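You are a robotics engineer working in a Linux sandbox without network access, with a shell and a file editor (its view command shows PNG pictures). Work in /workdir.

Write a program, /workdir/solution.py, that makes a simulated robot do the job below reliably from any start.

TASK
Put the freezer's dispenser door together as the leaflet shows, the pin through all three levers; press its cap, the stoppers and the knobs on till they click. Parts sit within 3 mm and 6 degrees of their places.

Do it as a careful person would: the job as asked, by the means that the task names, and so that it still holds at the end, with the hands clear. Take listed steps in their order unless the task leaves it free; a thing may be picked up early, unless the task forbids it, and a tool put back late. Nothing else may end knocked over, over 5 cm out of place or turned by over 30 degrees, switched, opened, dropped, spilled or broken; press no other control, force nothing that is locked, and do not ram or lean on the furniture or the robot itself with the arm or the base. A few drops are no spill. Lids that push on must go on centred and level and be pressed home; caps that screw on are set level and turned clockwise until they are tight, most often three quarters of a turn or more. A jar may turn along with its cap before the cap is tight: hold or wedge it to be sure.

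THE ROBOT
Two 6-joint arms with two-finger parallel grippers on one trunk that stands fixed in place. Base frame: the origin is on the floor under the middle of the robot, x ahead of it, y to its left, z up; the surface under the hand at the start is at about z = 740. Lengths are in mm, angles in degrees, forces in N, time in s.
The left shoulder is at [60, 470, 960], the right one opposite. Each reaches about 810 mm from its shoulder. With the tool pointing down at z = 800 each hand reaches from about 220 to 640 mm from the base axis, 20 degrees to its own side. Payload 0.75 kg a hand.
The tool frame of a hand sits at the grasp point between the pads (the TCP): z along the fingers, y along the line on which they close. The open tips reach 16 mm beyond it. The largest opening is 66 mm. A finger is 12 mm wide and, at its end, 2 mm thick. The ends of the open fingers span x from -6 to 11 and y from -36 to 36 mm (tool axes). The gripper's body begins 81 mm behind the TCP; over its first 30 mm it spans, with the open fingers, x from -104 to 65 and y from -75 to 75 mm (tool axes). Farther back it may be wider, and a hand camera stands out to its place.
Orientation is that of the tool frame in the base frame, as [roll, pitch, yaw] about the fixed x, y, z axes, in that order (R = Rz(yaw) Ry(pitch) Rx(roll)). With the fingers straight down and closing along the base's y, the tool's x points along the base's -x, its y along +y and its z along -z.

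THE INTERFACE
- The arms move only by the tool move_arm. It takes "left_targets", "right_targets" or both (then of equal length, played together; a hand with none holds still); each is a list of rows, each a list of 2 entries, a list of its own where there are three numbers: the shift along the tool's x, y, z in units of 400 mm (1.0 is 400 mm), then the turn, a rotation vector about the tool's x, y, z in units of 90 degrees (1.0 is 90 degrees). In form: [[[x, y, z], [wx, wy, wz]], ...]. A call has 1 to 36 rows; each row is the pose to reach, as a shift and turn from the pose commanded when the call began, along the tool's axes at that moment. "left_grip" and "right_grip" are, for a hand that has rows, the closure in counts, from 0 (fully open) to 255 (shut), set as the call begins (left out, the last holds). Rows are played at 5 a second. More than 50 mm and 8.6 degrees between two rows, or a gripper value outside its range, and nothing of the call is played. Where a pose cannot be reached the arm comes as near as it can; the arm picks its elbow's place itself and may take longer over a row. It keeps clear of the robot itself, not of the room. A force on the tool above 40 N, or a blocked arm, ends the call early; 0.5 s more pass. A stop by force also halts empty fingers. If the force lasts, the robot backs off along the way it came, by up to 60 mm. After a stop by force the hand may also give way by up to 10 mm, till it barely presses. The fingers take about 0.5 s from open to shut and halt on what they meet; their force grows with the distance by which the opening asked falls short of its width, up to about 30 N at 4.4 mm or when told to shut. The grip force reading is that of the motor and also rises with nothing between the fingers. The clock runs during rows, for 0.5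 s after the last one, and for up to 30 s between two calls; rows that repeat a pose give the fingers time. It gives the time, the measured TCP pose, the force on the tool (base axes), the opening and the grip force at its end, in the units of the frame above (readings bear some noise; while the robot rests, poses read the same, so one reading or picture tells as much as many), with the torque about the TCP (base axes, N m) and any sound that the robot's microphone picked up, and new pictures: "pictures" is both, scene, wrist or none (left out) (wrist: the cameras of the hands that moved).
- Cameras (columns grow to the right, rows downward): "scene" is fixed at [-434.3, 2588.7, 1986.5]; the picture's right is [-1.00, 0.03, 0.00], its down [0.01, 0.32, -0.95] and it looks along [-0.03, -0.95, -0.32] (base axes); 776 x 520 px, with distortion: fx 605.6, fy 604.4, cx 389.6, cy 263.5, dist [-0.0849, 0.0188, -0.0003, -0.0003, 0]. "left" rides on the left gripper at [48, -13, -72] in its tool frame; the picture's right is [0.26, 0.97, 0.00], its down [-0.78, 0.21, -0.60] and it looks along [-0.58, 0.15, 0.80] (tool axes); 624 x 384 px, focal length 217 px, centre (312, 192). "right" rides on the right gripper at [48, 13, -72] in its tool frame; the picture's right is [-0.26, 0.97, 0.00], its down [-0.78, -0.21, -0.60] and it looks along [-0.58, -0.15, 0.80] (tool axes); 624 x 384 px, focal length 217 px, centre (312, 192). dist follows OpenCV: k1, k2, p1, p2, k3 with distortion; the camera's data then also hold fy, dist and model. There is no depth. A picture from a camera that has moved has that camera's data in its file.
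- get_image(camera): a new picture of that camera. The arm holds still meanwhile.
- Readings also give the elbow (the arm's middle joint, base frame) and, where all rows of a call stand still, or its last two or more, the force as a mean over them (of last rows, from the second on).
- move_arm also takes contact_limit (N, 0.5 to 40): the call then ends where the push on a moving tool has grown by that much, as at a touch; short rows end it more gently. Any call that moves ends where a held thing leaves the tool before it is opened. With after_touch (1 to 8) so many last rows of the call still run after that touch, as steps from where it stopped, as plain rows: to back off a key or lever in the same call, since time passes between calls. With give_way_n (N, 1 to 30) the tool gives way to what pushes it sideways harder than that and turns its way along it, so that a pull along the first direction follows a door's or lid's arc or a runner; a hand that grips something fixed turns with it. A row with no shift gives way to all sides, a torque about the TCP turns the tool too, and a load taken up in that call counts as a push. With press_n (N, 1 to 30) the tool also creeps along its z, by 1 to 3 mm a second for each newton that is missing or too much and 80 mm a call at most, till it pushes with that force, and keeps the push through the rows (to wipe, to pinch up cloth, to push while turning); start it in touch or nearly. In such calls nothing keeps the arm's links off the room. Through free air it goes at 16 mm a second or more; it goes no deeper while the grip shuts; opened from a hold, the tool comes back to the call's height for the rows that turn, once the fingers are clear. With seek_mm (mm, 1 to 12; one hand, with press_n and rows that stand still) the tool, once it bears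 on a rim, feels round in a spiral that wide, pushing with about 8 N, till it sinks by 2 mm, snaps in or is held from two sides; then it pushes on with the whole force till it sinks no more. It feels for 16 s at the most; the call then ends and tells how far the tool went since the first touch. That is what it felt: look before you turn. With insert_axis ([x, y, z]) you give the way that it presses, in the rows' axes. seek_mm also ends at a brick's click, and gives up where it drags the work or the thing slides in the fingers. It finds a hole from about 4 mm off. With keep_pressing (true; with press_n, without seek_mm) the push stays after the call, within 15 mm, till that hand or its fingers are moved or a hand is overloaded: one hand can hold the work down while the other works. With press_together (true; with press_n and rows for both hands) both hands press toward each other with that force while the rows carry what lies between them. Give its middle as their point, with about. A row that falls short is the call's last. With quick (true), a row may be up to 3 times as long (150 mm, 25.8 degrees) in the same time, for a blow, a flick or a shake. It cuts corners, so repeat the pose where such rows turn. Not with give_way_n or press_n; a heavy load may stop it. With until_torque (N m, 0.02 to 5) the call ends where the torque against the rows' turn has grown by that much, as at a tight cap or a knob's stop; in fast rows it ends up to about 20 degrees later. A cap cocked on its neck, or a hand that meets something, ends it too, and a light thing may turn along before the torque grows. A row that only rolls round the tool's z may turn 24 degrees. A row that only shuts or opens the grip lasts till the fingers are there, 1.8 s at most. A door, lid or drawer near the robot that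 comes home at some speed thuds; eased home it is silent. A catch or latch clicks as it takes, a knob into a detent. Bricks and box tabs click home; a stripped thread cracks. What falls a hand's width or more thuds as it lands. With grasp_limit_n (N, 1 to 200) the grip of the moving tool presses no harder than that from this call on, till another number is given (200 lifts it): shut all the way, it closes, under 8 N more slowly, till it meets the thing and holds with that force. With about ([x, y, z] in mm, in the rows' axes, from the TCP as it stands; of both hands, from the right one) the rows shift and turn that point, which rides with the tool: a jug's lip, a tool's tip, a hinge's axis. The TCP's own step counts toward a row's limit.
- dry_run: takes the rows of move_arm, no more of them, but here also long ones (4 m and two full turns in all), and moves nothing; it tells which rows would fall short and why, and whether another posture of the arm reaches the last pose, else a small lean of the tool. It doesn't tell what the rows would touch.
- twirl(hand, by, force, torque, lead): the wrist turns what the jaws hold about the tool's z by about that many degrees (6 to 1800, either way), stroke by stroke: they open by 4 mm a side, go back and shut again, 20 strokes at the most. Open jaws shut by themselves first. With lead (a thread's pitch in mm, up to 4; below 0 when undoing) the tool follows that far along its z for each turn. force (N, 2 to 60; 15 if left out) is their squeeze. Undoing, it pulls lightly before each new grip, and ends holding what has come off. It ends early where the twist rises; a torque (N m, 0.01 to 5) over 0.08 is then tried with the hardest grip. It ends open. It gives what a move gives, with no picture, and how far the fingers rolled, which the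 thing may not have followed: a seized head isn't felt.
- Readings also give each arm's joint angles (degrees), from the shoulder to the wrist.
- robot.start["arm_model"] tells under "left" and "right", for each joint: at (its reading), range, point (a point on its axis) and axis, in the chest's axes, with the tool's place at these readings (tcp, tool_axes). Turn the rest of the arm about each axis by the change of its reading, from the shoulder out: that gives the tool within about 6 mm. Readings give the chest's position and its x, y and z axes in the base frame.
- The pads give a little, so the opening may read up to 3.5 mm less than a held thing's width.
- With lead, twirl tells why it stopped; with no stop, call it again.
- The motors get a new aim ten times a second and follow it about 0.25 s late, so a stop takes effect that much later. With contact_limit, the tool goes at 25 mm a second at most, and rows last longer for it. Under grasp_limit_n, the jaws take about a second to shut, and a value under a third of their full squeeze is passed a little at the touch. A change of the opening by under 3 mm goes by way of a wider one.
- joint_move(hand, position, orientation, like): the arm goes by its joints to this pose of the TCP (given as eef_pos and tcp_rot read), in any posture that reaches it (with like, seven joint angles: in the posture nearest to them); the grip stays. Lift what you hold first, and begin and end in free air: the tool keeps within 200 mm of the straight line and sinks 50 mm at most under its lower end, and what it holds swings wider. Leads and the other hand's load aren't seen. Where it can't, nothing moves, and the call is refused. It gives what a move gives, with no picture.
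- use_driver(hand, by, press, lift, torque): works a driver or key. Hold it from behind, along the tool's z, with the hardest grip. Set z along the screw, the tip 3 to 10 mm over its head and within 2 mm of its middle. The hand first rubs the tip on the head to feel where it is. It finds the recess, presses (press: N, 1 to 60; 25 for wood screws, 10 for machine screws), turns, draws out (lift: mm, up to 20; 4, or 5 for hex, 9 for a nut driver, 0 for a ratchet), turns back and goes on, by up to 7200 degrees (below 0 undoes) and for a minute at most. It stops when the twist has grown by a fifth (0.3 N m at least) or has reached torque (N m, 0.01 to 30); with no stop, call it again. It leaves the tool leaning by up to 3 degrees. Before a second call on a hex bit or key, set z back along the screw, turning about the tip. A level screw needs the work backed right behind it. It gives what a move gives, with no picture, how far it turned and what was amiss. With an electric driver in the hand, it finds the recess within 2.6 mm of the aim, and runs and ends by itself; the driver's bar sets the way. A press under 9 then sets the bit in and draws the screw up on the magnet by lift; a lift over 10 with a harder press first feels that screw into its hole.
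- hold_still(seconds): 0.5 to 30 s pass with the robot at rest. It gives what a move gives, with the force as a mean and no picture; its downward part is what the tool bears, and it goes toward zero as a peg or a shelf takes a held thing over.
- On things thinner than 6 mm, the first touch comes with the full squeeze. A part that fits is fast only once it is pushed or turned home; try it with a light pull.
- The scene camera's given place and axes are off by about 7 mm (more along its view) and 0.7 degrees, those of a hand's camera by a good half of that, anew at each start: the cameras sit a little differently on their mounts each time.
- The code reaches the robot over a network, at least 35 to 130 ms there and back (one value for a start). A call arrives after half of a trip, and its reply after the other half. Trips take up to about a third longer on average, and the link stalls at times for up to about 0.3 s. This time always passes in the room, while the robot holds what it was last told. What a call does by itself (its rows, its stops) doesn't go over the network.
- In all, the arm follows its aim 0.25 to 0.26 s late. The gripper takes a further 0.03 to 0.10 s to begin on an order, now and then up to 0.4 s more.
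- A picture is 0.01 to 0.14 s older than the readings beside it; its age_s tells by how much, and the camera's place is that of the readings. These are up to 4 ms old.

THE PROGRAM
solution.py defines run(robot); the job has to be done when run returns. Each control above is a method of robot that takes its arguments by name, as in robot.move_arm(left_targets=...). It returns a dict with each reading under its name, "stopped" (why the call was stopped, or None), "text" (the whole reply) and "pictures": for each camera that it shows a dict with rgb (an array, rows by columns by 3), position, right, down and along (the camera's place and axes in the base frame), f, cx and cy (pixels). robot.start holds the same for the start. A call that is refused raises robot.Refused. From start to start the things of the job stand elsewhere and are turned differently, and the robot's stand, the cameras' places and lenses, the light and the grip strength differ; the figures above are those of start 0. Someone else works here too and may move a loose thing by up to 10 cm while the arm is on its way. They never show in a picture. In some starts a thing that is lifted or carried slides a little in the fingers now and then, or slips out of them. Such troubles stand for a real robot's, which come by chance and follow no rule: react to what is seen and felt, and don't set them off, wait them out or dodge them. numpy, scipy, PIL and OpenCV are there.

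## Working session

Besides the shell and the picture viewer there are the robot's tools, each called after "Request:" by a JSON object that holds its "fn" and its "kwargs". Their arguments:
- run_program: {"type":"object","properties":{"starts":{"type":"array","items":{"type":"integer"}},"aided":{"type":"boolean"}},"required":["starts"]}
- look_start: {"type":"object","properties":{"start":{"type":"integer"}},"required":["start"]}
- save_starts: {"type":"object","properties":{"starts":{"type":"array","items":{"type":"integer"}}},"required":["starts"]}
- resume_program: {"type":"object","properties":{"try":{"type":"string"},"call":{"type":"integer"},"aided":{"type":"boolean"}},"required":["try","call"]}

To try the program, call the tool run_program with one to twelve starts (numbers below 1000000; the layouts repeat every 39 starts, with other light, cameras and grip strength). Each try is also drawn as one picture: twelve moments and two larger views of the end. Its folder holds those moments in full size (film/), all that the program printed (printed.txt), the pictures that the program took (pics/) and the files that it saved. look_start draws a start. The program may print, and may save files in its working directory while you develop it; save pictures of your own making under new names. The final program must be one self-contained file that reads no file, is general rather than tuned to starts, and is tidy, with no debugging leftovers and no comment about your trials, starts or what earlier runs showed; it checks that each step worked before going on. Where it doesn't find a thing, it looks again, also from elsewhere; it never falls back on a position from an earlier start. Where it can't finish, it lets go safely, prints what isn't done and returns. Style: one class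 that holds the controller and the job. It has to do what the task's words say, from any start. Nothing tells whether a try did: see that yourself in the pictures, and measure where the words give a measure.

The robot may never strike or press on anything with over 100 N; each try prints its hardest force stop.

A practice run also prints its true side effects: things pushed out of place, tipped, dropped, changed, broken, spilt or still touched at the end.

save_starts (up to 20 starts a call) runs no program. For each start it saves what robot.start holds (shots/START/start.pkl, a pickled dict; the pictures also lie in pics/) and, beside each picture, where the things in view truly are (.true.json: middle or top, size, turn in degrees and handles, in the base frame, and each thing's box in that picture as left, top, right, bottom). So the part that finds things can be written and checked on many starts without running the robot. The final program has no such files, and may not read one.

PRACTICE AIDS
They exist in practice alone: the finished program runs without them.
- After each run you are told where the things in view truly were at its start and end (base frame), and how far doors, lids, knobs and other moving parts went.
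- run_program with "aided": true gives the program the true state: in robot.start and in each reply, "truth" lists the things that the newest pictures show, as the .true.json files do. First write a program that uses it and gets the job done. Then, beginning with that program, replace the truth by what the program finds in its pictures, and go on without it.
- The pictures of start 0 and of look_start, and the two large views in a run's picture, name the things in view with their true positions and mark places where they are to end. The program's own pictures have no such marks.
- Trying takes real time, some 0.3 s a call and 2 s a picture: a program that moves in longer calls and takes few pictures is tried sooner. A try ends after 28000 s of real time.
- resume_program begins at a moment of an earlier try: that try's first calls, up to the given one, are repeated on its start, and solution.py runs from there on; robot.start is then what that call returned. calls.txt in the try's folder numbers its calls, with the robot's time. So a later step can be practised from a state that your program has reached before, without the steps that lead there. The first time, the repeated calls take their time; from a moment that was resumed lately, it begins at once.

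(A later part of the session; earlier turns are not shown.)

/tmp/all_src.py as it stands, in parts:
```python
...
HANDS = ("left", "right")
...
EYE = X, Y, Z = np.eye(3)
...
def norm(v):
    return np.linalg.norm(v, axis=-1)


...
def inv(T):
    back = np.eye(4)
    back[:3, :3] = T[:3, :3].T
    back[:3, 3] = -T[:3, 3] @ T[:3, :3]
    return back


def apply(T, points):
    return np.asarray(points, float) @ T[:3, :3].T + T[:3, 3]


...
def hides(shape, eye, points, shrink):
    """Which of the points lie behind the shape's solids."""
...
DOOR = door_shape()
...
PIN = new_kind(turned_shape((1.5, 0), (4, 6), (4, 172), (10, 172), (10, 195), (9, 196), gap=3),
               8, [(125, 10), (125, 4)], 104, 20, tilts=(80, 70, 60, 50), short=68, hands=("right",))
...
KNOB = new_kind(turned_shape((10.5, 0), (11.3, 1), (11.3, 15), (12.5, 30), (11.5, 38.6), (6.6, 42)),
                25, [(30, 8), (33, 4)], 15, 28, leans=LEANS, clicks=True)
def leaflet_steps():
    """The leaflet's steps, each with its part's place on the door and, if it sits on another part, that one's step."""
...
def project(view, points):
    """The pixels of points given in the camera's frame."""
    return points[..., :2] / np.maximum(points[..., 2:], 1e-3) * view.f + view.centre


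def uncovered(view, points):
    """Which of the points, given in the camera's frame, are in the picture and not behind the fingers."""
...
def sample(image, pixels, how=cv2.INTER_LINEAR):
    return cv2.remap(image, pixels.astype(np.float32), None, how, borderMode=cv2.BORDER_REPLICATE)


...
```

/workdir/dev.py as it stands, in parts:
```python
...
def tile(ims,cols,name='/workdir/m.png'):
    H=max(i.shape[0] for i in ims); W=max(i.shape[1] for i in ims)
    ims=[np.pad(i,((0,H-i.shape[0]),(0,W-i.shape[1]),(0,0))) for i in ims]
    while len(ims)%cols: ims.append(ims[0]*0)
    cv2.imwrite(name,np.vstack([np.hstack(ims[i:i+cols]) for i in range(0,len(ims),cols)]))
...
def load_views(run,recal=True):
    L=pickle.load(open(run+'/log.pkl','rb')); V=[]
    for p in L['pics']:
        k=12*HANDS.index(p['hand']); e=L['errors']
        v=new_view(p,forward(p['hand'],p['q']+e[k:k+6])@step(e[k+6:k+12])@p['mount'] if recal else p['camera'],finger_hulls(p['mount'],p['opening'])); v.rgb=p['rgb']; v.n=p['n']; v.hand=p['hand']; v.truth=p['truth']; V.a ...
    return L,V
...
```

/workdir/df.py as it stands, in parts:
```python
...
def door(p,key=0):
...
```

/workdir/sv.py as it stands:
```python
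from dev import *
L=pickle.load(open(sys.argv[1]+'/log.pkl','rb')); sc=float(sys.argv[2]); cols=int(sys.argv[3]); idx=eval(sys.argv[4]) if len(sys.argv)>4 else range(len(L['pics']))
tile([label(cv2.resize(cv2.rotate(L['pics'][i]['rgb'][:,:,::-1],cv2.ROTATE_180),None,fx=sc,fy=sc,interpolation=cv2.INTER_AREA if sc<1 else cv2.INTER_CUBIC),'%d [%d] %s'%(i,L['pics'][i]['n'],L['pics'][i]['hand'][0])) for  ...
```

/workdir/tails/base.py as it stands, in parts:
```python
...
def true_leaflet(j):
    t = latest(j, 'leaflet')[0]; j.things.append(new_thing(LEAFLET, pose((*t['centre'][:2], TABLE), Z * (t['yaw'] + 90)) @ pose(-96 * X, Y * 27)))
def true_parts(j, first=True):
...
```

```bash
cd /workdir && OMP_NUM_THREADS=1 python sv.py runs/019_start40 0.75 4 "range(24)"
```

```text
(no output)
```

View /workdir/m2.png

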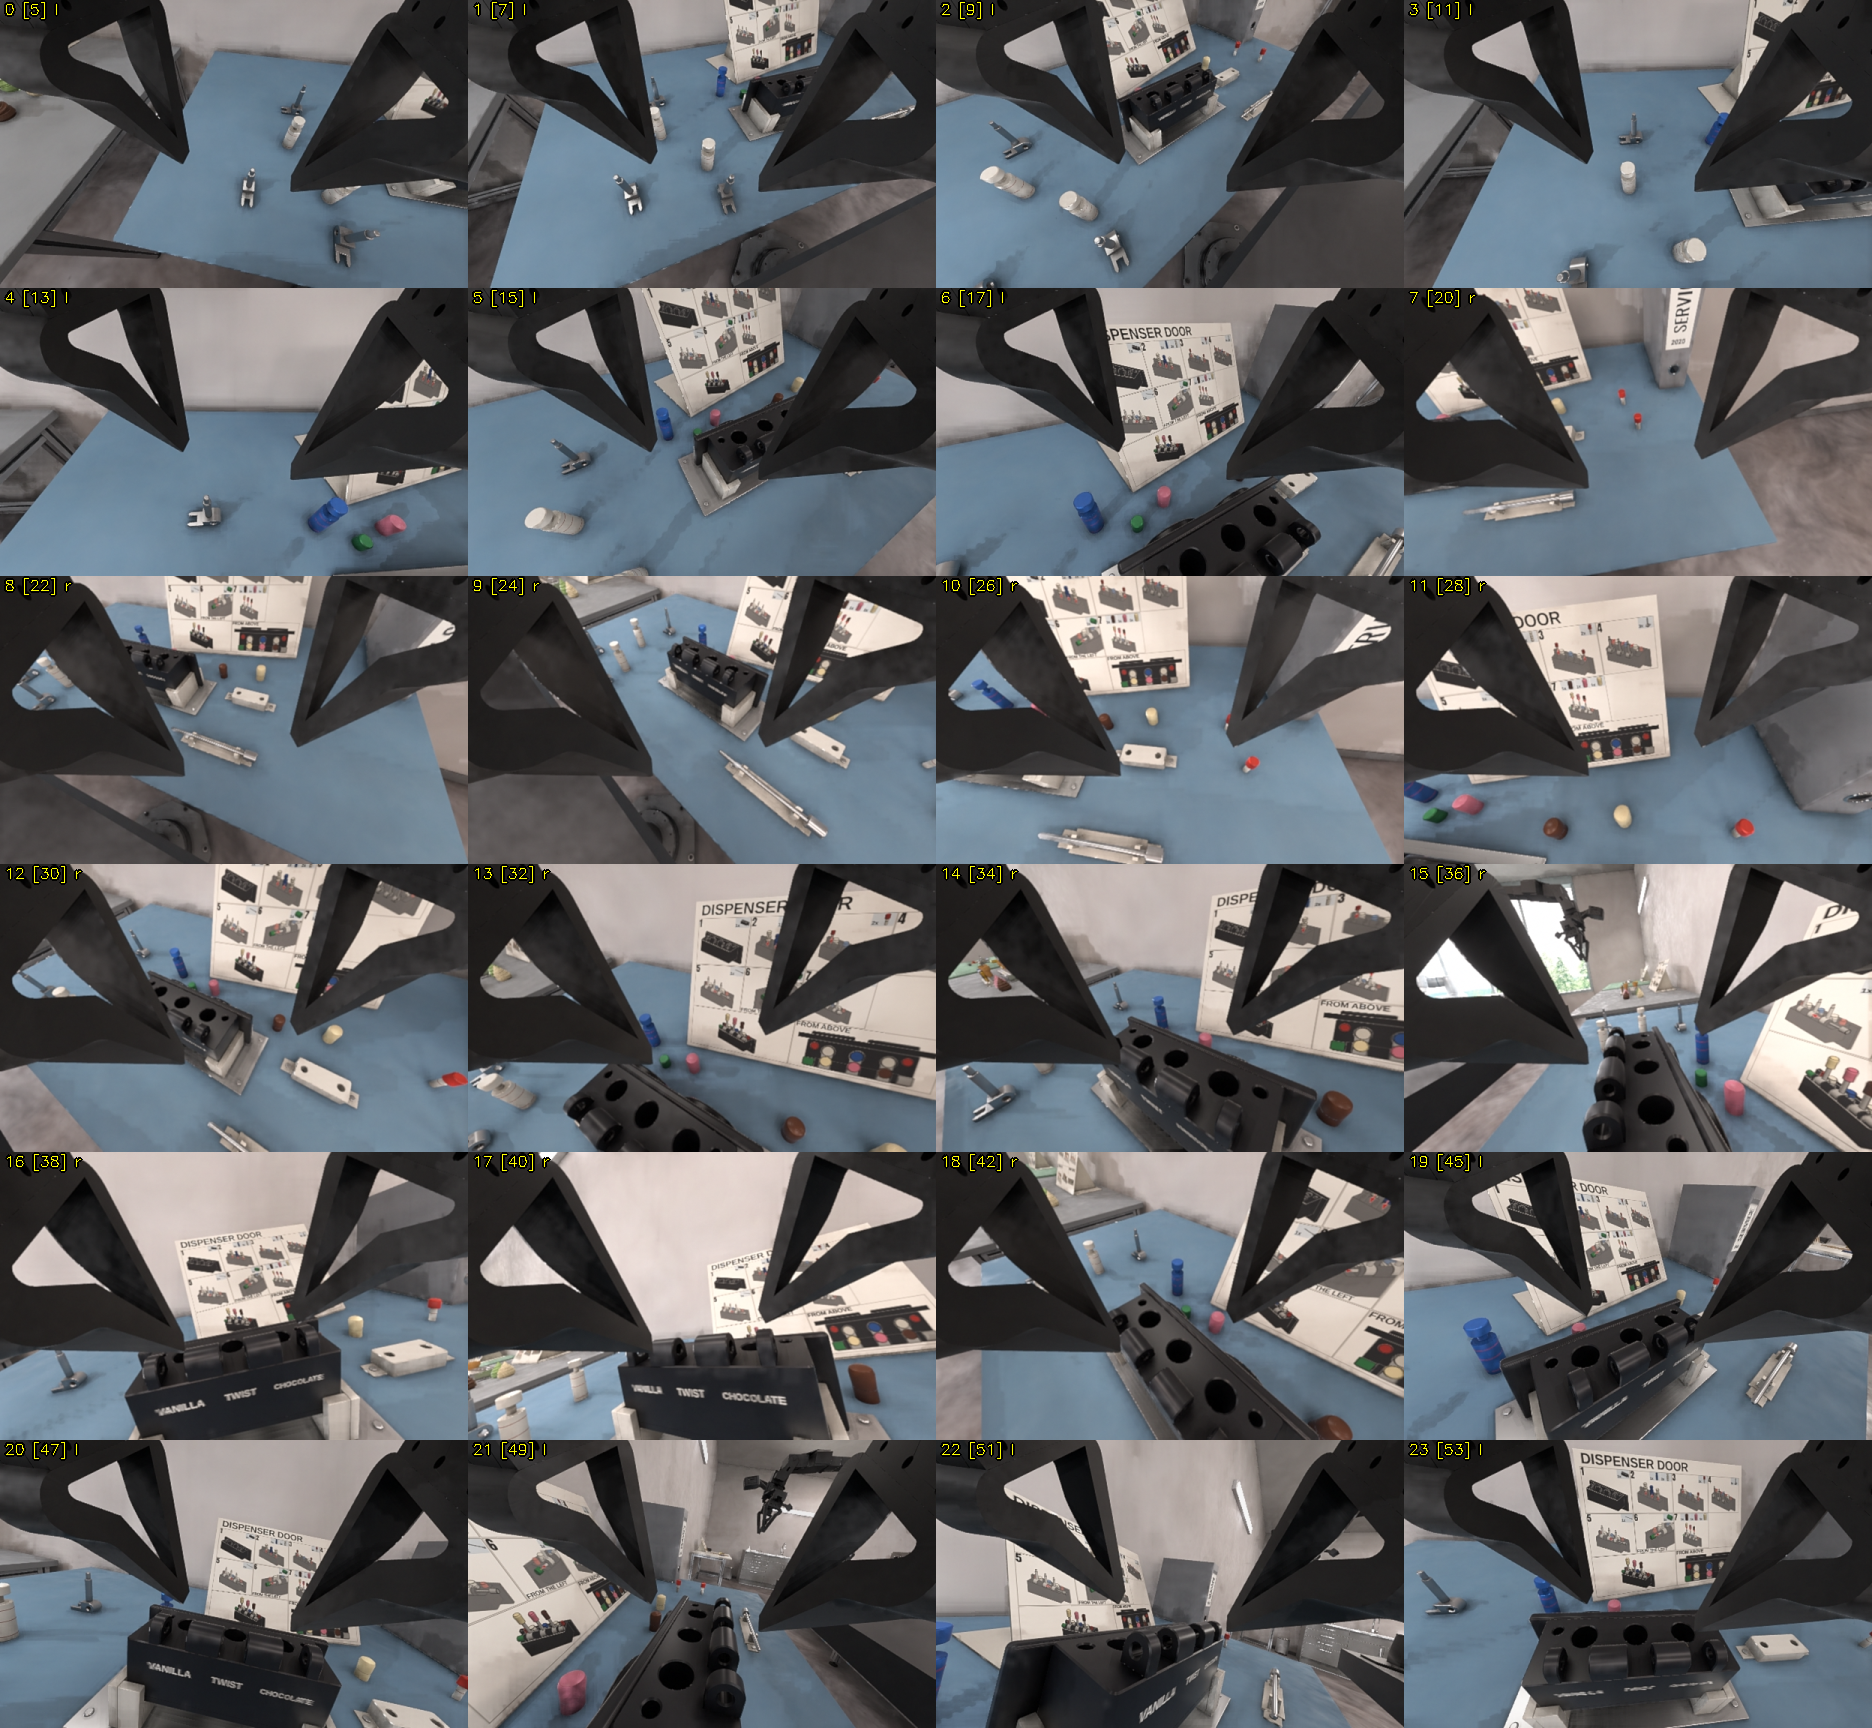

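```bash
cd /workdir && tail -n 3 runs/019_start*/printed.txt | grep -v '^$' | cut -c1-200; cat > cs.py <<'EOF'
from dev import *
exec(open('tails/base.py').read())
RUNS=['runs/016_start0']+['runs/019_start%d'%s for s in (40,42,43,52,62,66,72,75)]
def truth_things(L,upto=24):
    j=Record(robot=Record(truth=[p['truth'] for p in L['pics'][:upto]]),things=[],steps=leaflet_steps()); true_parts(j); true_leaflet(j); return j.things
if __name__=='__main__':
  rows={}
  for run in RUNS:
    L,V=load_views(run); V=V[:24]; TH=truth_things(L); door=(DOOR,L['door'])
    for h in HANDS:
        W=[v for v in V if v.hand==h][:7]; tab=[]
        for v in W:
            P=np.array([(x,y,740) for x in range(-200,100,10) for y in range(-400,400,10)])+np.r_[L['door'][:2,3],0]; loc=apply(inv(v.camera),P); ok=uncovered(v,loc)
            if ok.sum()>50: tab.append(np.median(sample(v.image,project(v,loc[ok])[None])[0],0))
        t=np.median(tab,0); print(run[-2:],h,'table',t,'spread',np.std(tab,0))
        for th in TH:
            if not th.kind: continue
            pts=np.array([c+EYE[a]*z for c,a,r,h0,h1 in th.shape.rods if h1-h0>8 and (r>8 or th.colour!='red') for z in np.linspace(h0+3,h1-3,4)]); px=[]
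            for v in W:
                loc=apply(inv(v.camera)@th.pose,pts); back=inv(door[1])@v.camera; ok=uncovered(v,loc)&~hides(DOOR,back[:3,3],apply(back,loc),-3)&(norm(loc)<450)
                if ok.any(): px+=list(sample(v.image,project(v,loc[ok])[None])[0])
            if len(px)>3:
                l=np.log(np.array(px)+8)-np.log(t+8); f=np.c_[l[:,0]-l[:,1],l[:,2]-l[:,1],l.mean(1)]
                rows.setdefault((th.colour if th.kind is not KNOB else 'knob')+('P' if th.kind is PIN else ''),[]).append(np.r_[np.median(f,0),np.percentile(f,85,0)-np.percentile(f,15,0)])
  np.set_printoptions(precision=2)
  for k,r in rows.items():
    r=np.array(r)
    for name,s in ([(k,r)] if k!='knob' else [('cream',r[(r[:,2]>0)&(r[:,0]<.45)]),('pink',r[(r[:,2]>-.45)&(r[:,0]>=.45)]),('brown',r[r[:,2]<=-.45])]):
        print(name,len(s),'median',np.median(s[:,:3],0),'min',s[:,:3].min(0),'max',s[:,:3].max(0),'within',np.median(s[:,3:],0))
EOF
OMP_NUM_THREADS=1 python cs.py
```

```text
==> runs/019_start40/printed.txt <==
calls 547 pics 102 cpu 134
==> runs/019_start42/printed.txt <==
cap: the part can't be gripped in a way that fits its seat
gave up cap
calls 1009 pics 219 cpu 207
==> runs/019_start43/printed.txt <==
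ValueError: matmul: Input operand 1 has a mismatch in its core dimension 0, with gufunc signature (n?,k),(k,m?)->(n?,m?) (size 4 is different from 1)
calls 128 pics 36 cpu 70
==> runs/019_start45/printed.txt <==
==> runs/019_start51/printed.txt <==
left valve: the part slipped out of the fingers
==> runs/019_start52/printed.txt <==
middle lever: the part slipped out of the fingers
pink knob: the part isn't where it was
calls 772 pics 158 cpu 163
==> runs/019_start62/printed.txt <==
KeyError: "LYING {'name': 'draw valve', 'centre': [604.0, 268.0, 753.0], 'size': [26.0, 26.0, 88.0], 'yaw': 135.0, 'tilt': 90, 'foot_top_z': [735.0, 771.0]}"
calls 189 pics 52 cpu 73
==> runs/019_start64/printed.txt <==
==> runs/019_start66/printed.txt <==
ValueError: matmul: Input operand 1 has a mismatch in its core dimension 0, with gufunc signature (n?,k),(k,m?)->(n?,m?) (size 4 is different from 1)
calls 210 pics 66 cpu 73
==> runs/019_start71/printed.txt <==
==> runs/019_start72/printed.txt <==
right valve: the part can't be gripped in a way that fits its seat
gave up right valve
calls 707 pics 176 cpu 140
==> runs/019_start75/printed.txt <==
cap: the arm was held up
gave up cap
calls 615 pics 153 cpu 135
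t0 left table [145.2 162.6 174.4] spread [15.3 18.8 20.2]
t0 right table [146.4 163.5 174.4] spread [ 9.9 13.5 14.6]
40 left table [ 96.1 114.  128.7] spread [ 7.6 10.6 12.8]
40 right table [105.5 123.8 137.7] spread [12.7 16.1 17.6]
42 left table [151.6 182.2 204.3] spread [ 9.1 11.9 14.8]
42 right table [146.5 167.3 179.7] spread [6.6 8.1 8.6]
43 left table [113.4 149.2 182.2] spread [18.4 28.7 38.6]
43 right table [118.7 147.1 169.3] spread [ 6.9  8.9 10.8]
52 left table [116.  138.2 155.7] spread [11.1 15.5 19.9]
52 right table [109.6 130.  150.2] spread [ 7.4  9.7 12.5]
62 left table [125.2 140.9 153.1] spread [14.4 22.4 28.4]
62 right table [ 96.4 118.3 134. ] spread [6.5 8.2 9.5]
66 left table [114.9 128.9 141.1] spread [11.9 16.2 20.1]
66 right table [ 90.5 107.6 118.2] spread [2.6 3.  4.1]
72 left table [105.2 135.3 168.6] spread [ 9.8 16.4 22.9]
72 right table [ 98.4 124.7 152.4] spread [4.5 5.9 7.6]
75 left table [112.3 136.5 157.1] spread [ 6.3  8.7 10.3]
75 right table [109.5 132.  150.3] spread [4.2 4.4 4.3]
white 26 median [ 0.2  -0.15  0.3 ] min [ 0.15 -0.18  0.04] max [ 0.24 -0.1   0.57] within [0.02 0.02 0.41]
steel 42 median [ 0.11 -0.05 -0.2 ] min [-0.02 -0.09 -0.43] max [0.16 0.02 0.05] within [0.13 0.1  0.48]
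blue 14 median [-0.3   0.4  -0.45] min [-0.36  0.31 -0.77] max [-0.16  0.43 -0.09] within [0.16 0.07 0.55]
cream 10 median [ 0.25 -0.32  0.3 ] min [ 0.16 -0.32  0.23] max [ 0.28 -0.22  0.43] within [0.02 0.01 0.32]
pink 13 median [0.65 0.03 0.04] min [ 0.51 -0.   -0.35] max [0.68 0.08 0.29] within [0.06 0.05 0.39]
brown 10 median [ 0.54 -0.28 -0.67] min [ 0.5  -0.31 -0.96] max [ 0.57 -0.24 -0.5 ] within [0.08 0.11 0.43]
red 22 median [ 1.15 -0.22 -0.4 ] min [ 1.03 -0.26 -0.79] max [ 1.21 -0.18 -0.17] within [0.09 0.05 0.23]
green 17 median [-0.38 -0.47 -0.35] min [-0.48 -0.53 -0.92] max [-0.27 -0.44 -0.19] within [0.14 0.07 0.6 ]
steelP 9 median [ 0.2  -0.12  0.08] min [ 0.15 -0.13 -0.12] max [ 0.22 -0.08  0.25] within [0.04 0.03 0.36]
```

```bash
cd /workdir
cat > lb.py <<'EOF'
from dev import *
TINTS = dict(table=(0, 0, 0), white=(0.2, -0.14, 0.3), steel=(0.15, -0.09, -0.3), black=(0.16, -0.1, -1.3), blue=(-0.3, 0.4, -0.45), green=(-0.38, -0.47, -0.35),
             red=(1.15, -0.22, -0.4), cream=(0.25, -0.31, 0.3), pink=(0.63, 0.03, 0), brown=(0.54, -0.28, -0.67))
PAL=np.array([(200,150,100),(255,255,255),(128,128,128),(0,0,0),(255,0,0),(0,200,0),(0,0,255),(120,230,255),(200,120,255),(20,60,120)],np.uint8)
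def tint(rgb):
    return np.log(rgb + 8) @ np.array([(1, 0, 1 / 3), (-1, -1, 1 / 3), (0, 1, 1 / 3)], np.float32)
def table_tint(W):
    P=np.array([(x,y,740) for x in range(300,660,10) for y in range(-400,400,10)]); t=[]
    for v in W:
        loc=apply(inv(v.camera),P); loc=loc[uncovered(v,loc)]; c,r=project(v,loc).round().astype(int).T; t.append(tint(v.image[r,c]))
    t=np.vstack(t); some=t[::len(t)//300]; near=norm(some[:,None,:2]-t[:,:2])<.03
    return np.median(t[near[near.sum(1).argmax()]],0)
run=sys.argv[1]; L,V=load_views(run); V=V[:24]; ims=[]
T={h:table_tint([v for v in V[:14] if v.hand==h]) for h in HANDS}; print(T)
for i in eval(sys.argv[2]):
    v=V[i]; t=tint(v.image)-T[v.hand]
    lab=np.argmin([norm((t-c)*(1,1,.15)) for c in TINTS.values()],0)
    rough=np.abs(t[...,2]-cv2.medianBlur(((t[...,2]+2)*60).clip(0,255).astype(np.uint8),21)/60+2)
    g=cv2.GaussianBlur(np.abs(cv2.Laplacian(t[...,2].astype(np.float32),-1,ksize=1)),(0,0),1.2)
    ims+=[cv2.rotate(x,1) for x in (v.rgb[:,:,::-1],PAL[lab],cv2.applyColorMap((g/.1*255).clip(0,255).astype(np.uint8),cv2.COLORMAP_TURBO))]
tile(ims,3)
EOF
OMP_NUM_THREADS=1 python lb.py runs/019_start40 "(1,2,5,8,12)"
```

```text
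{'left': array([-0.19,  0.13,  4.82], dtype=float32), 'right': array([-0.16,  0.11,  4.89], dtype=float32)}
```

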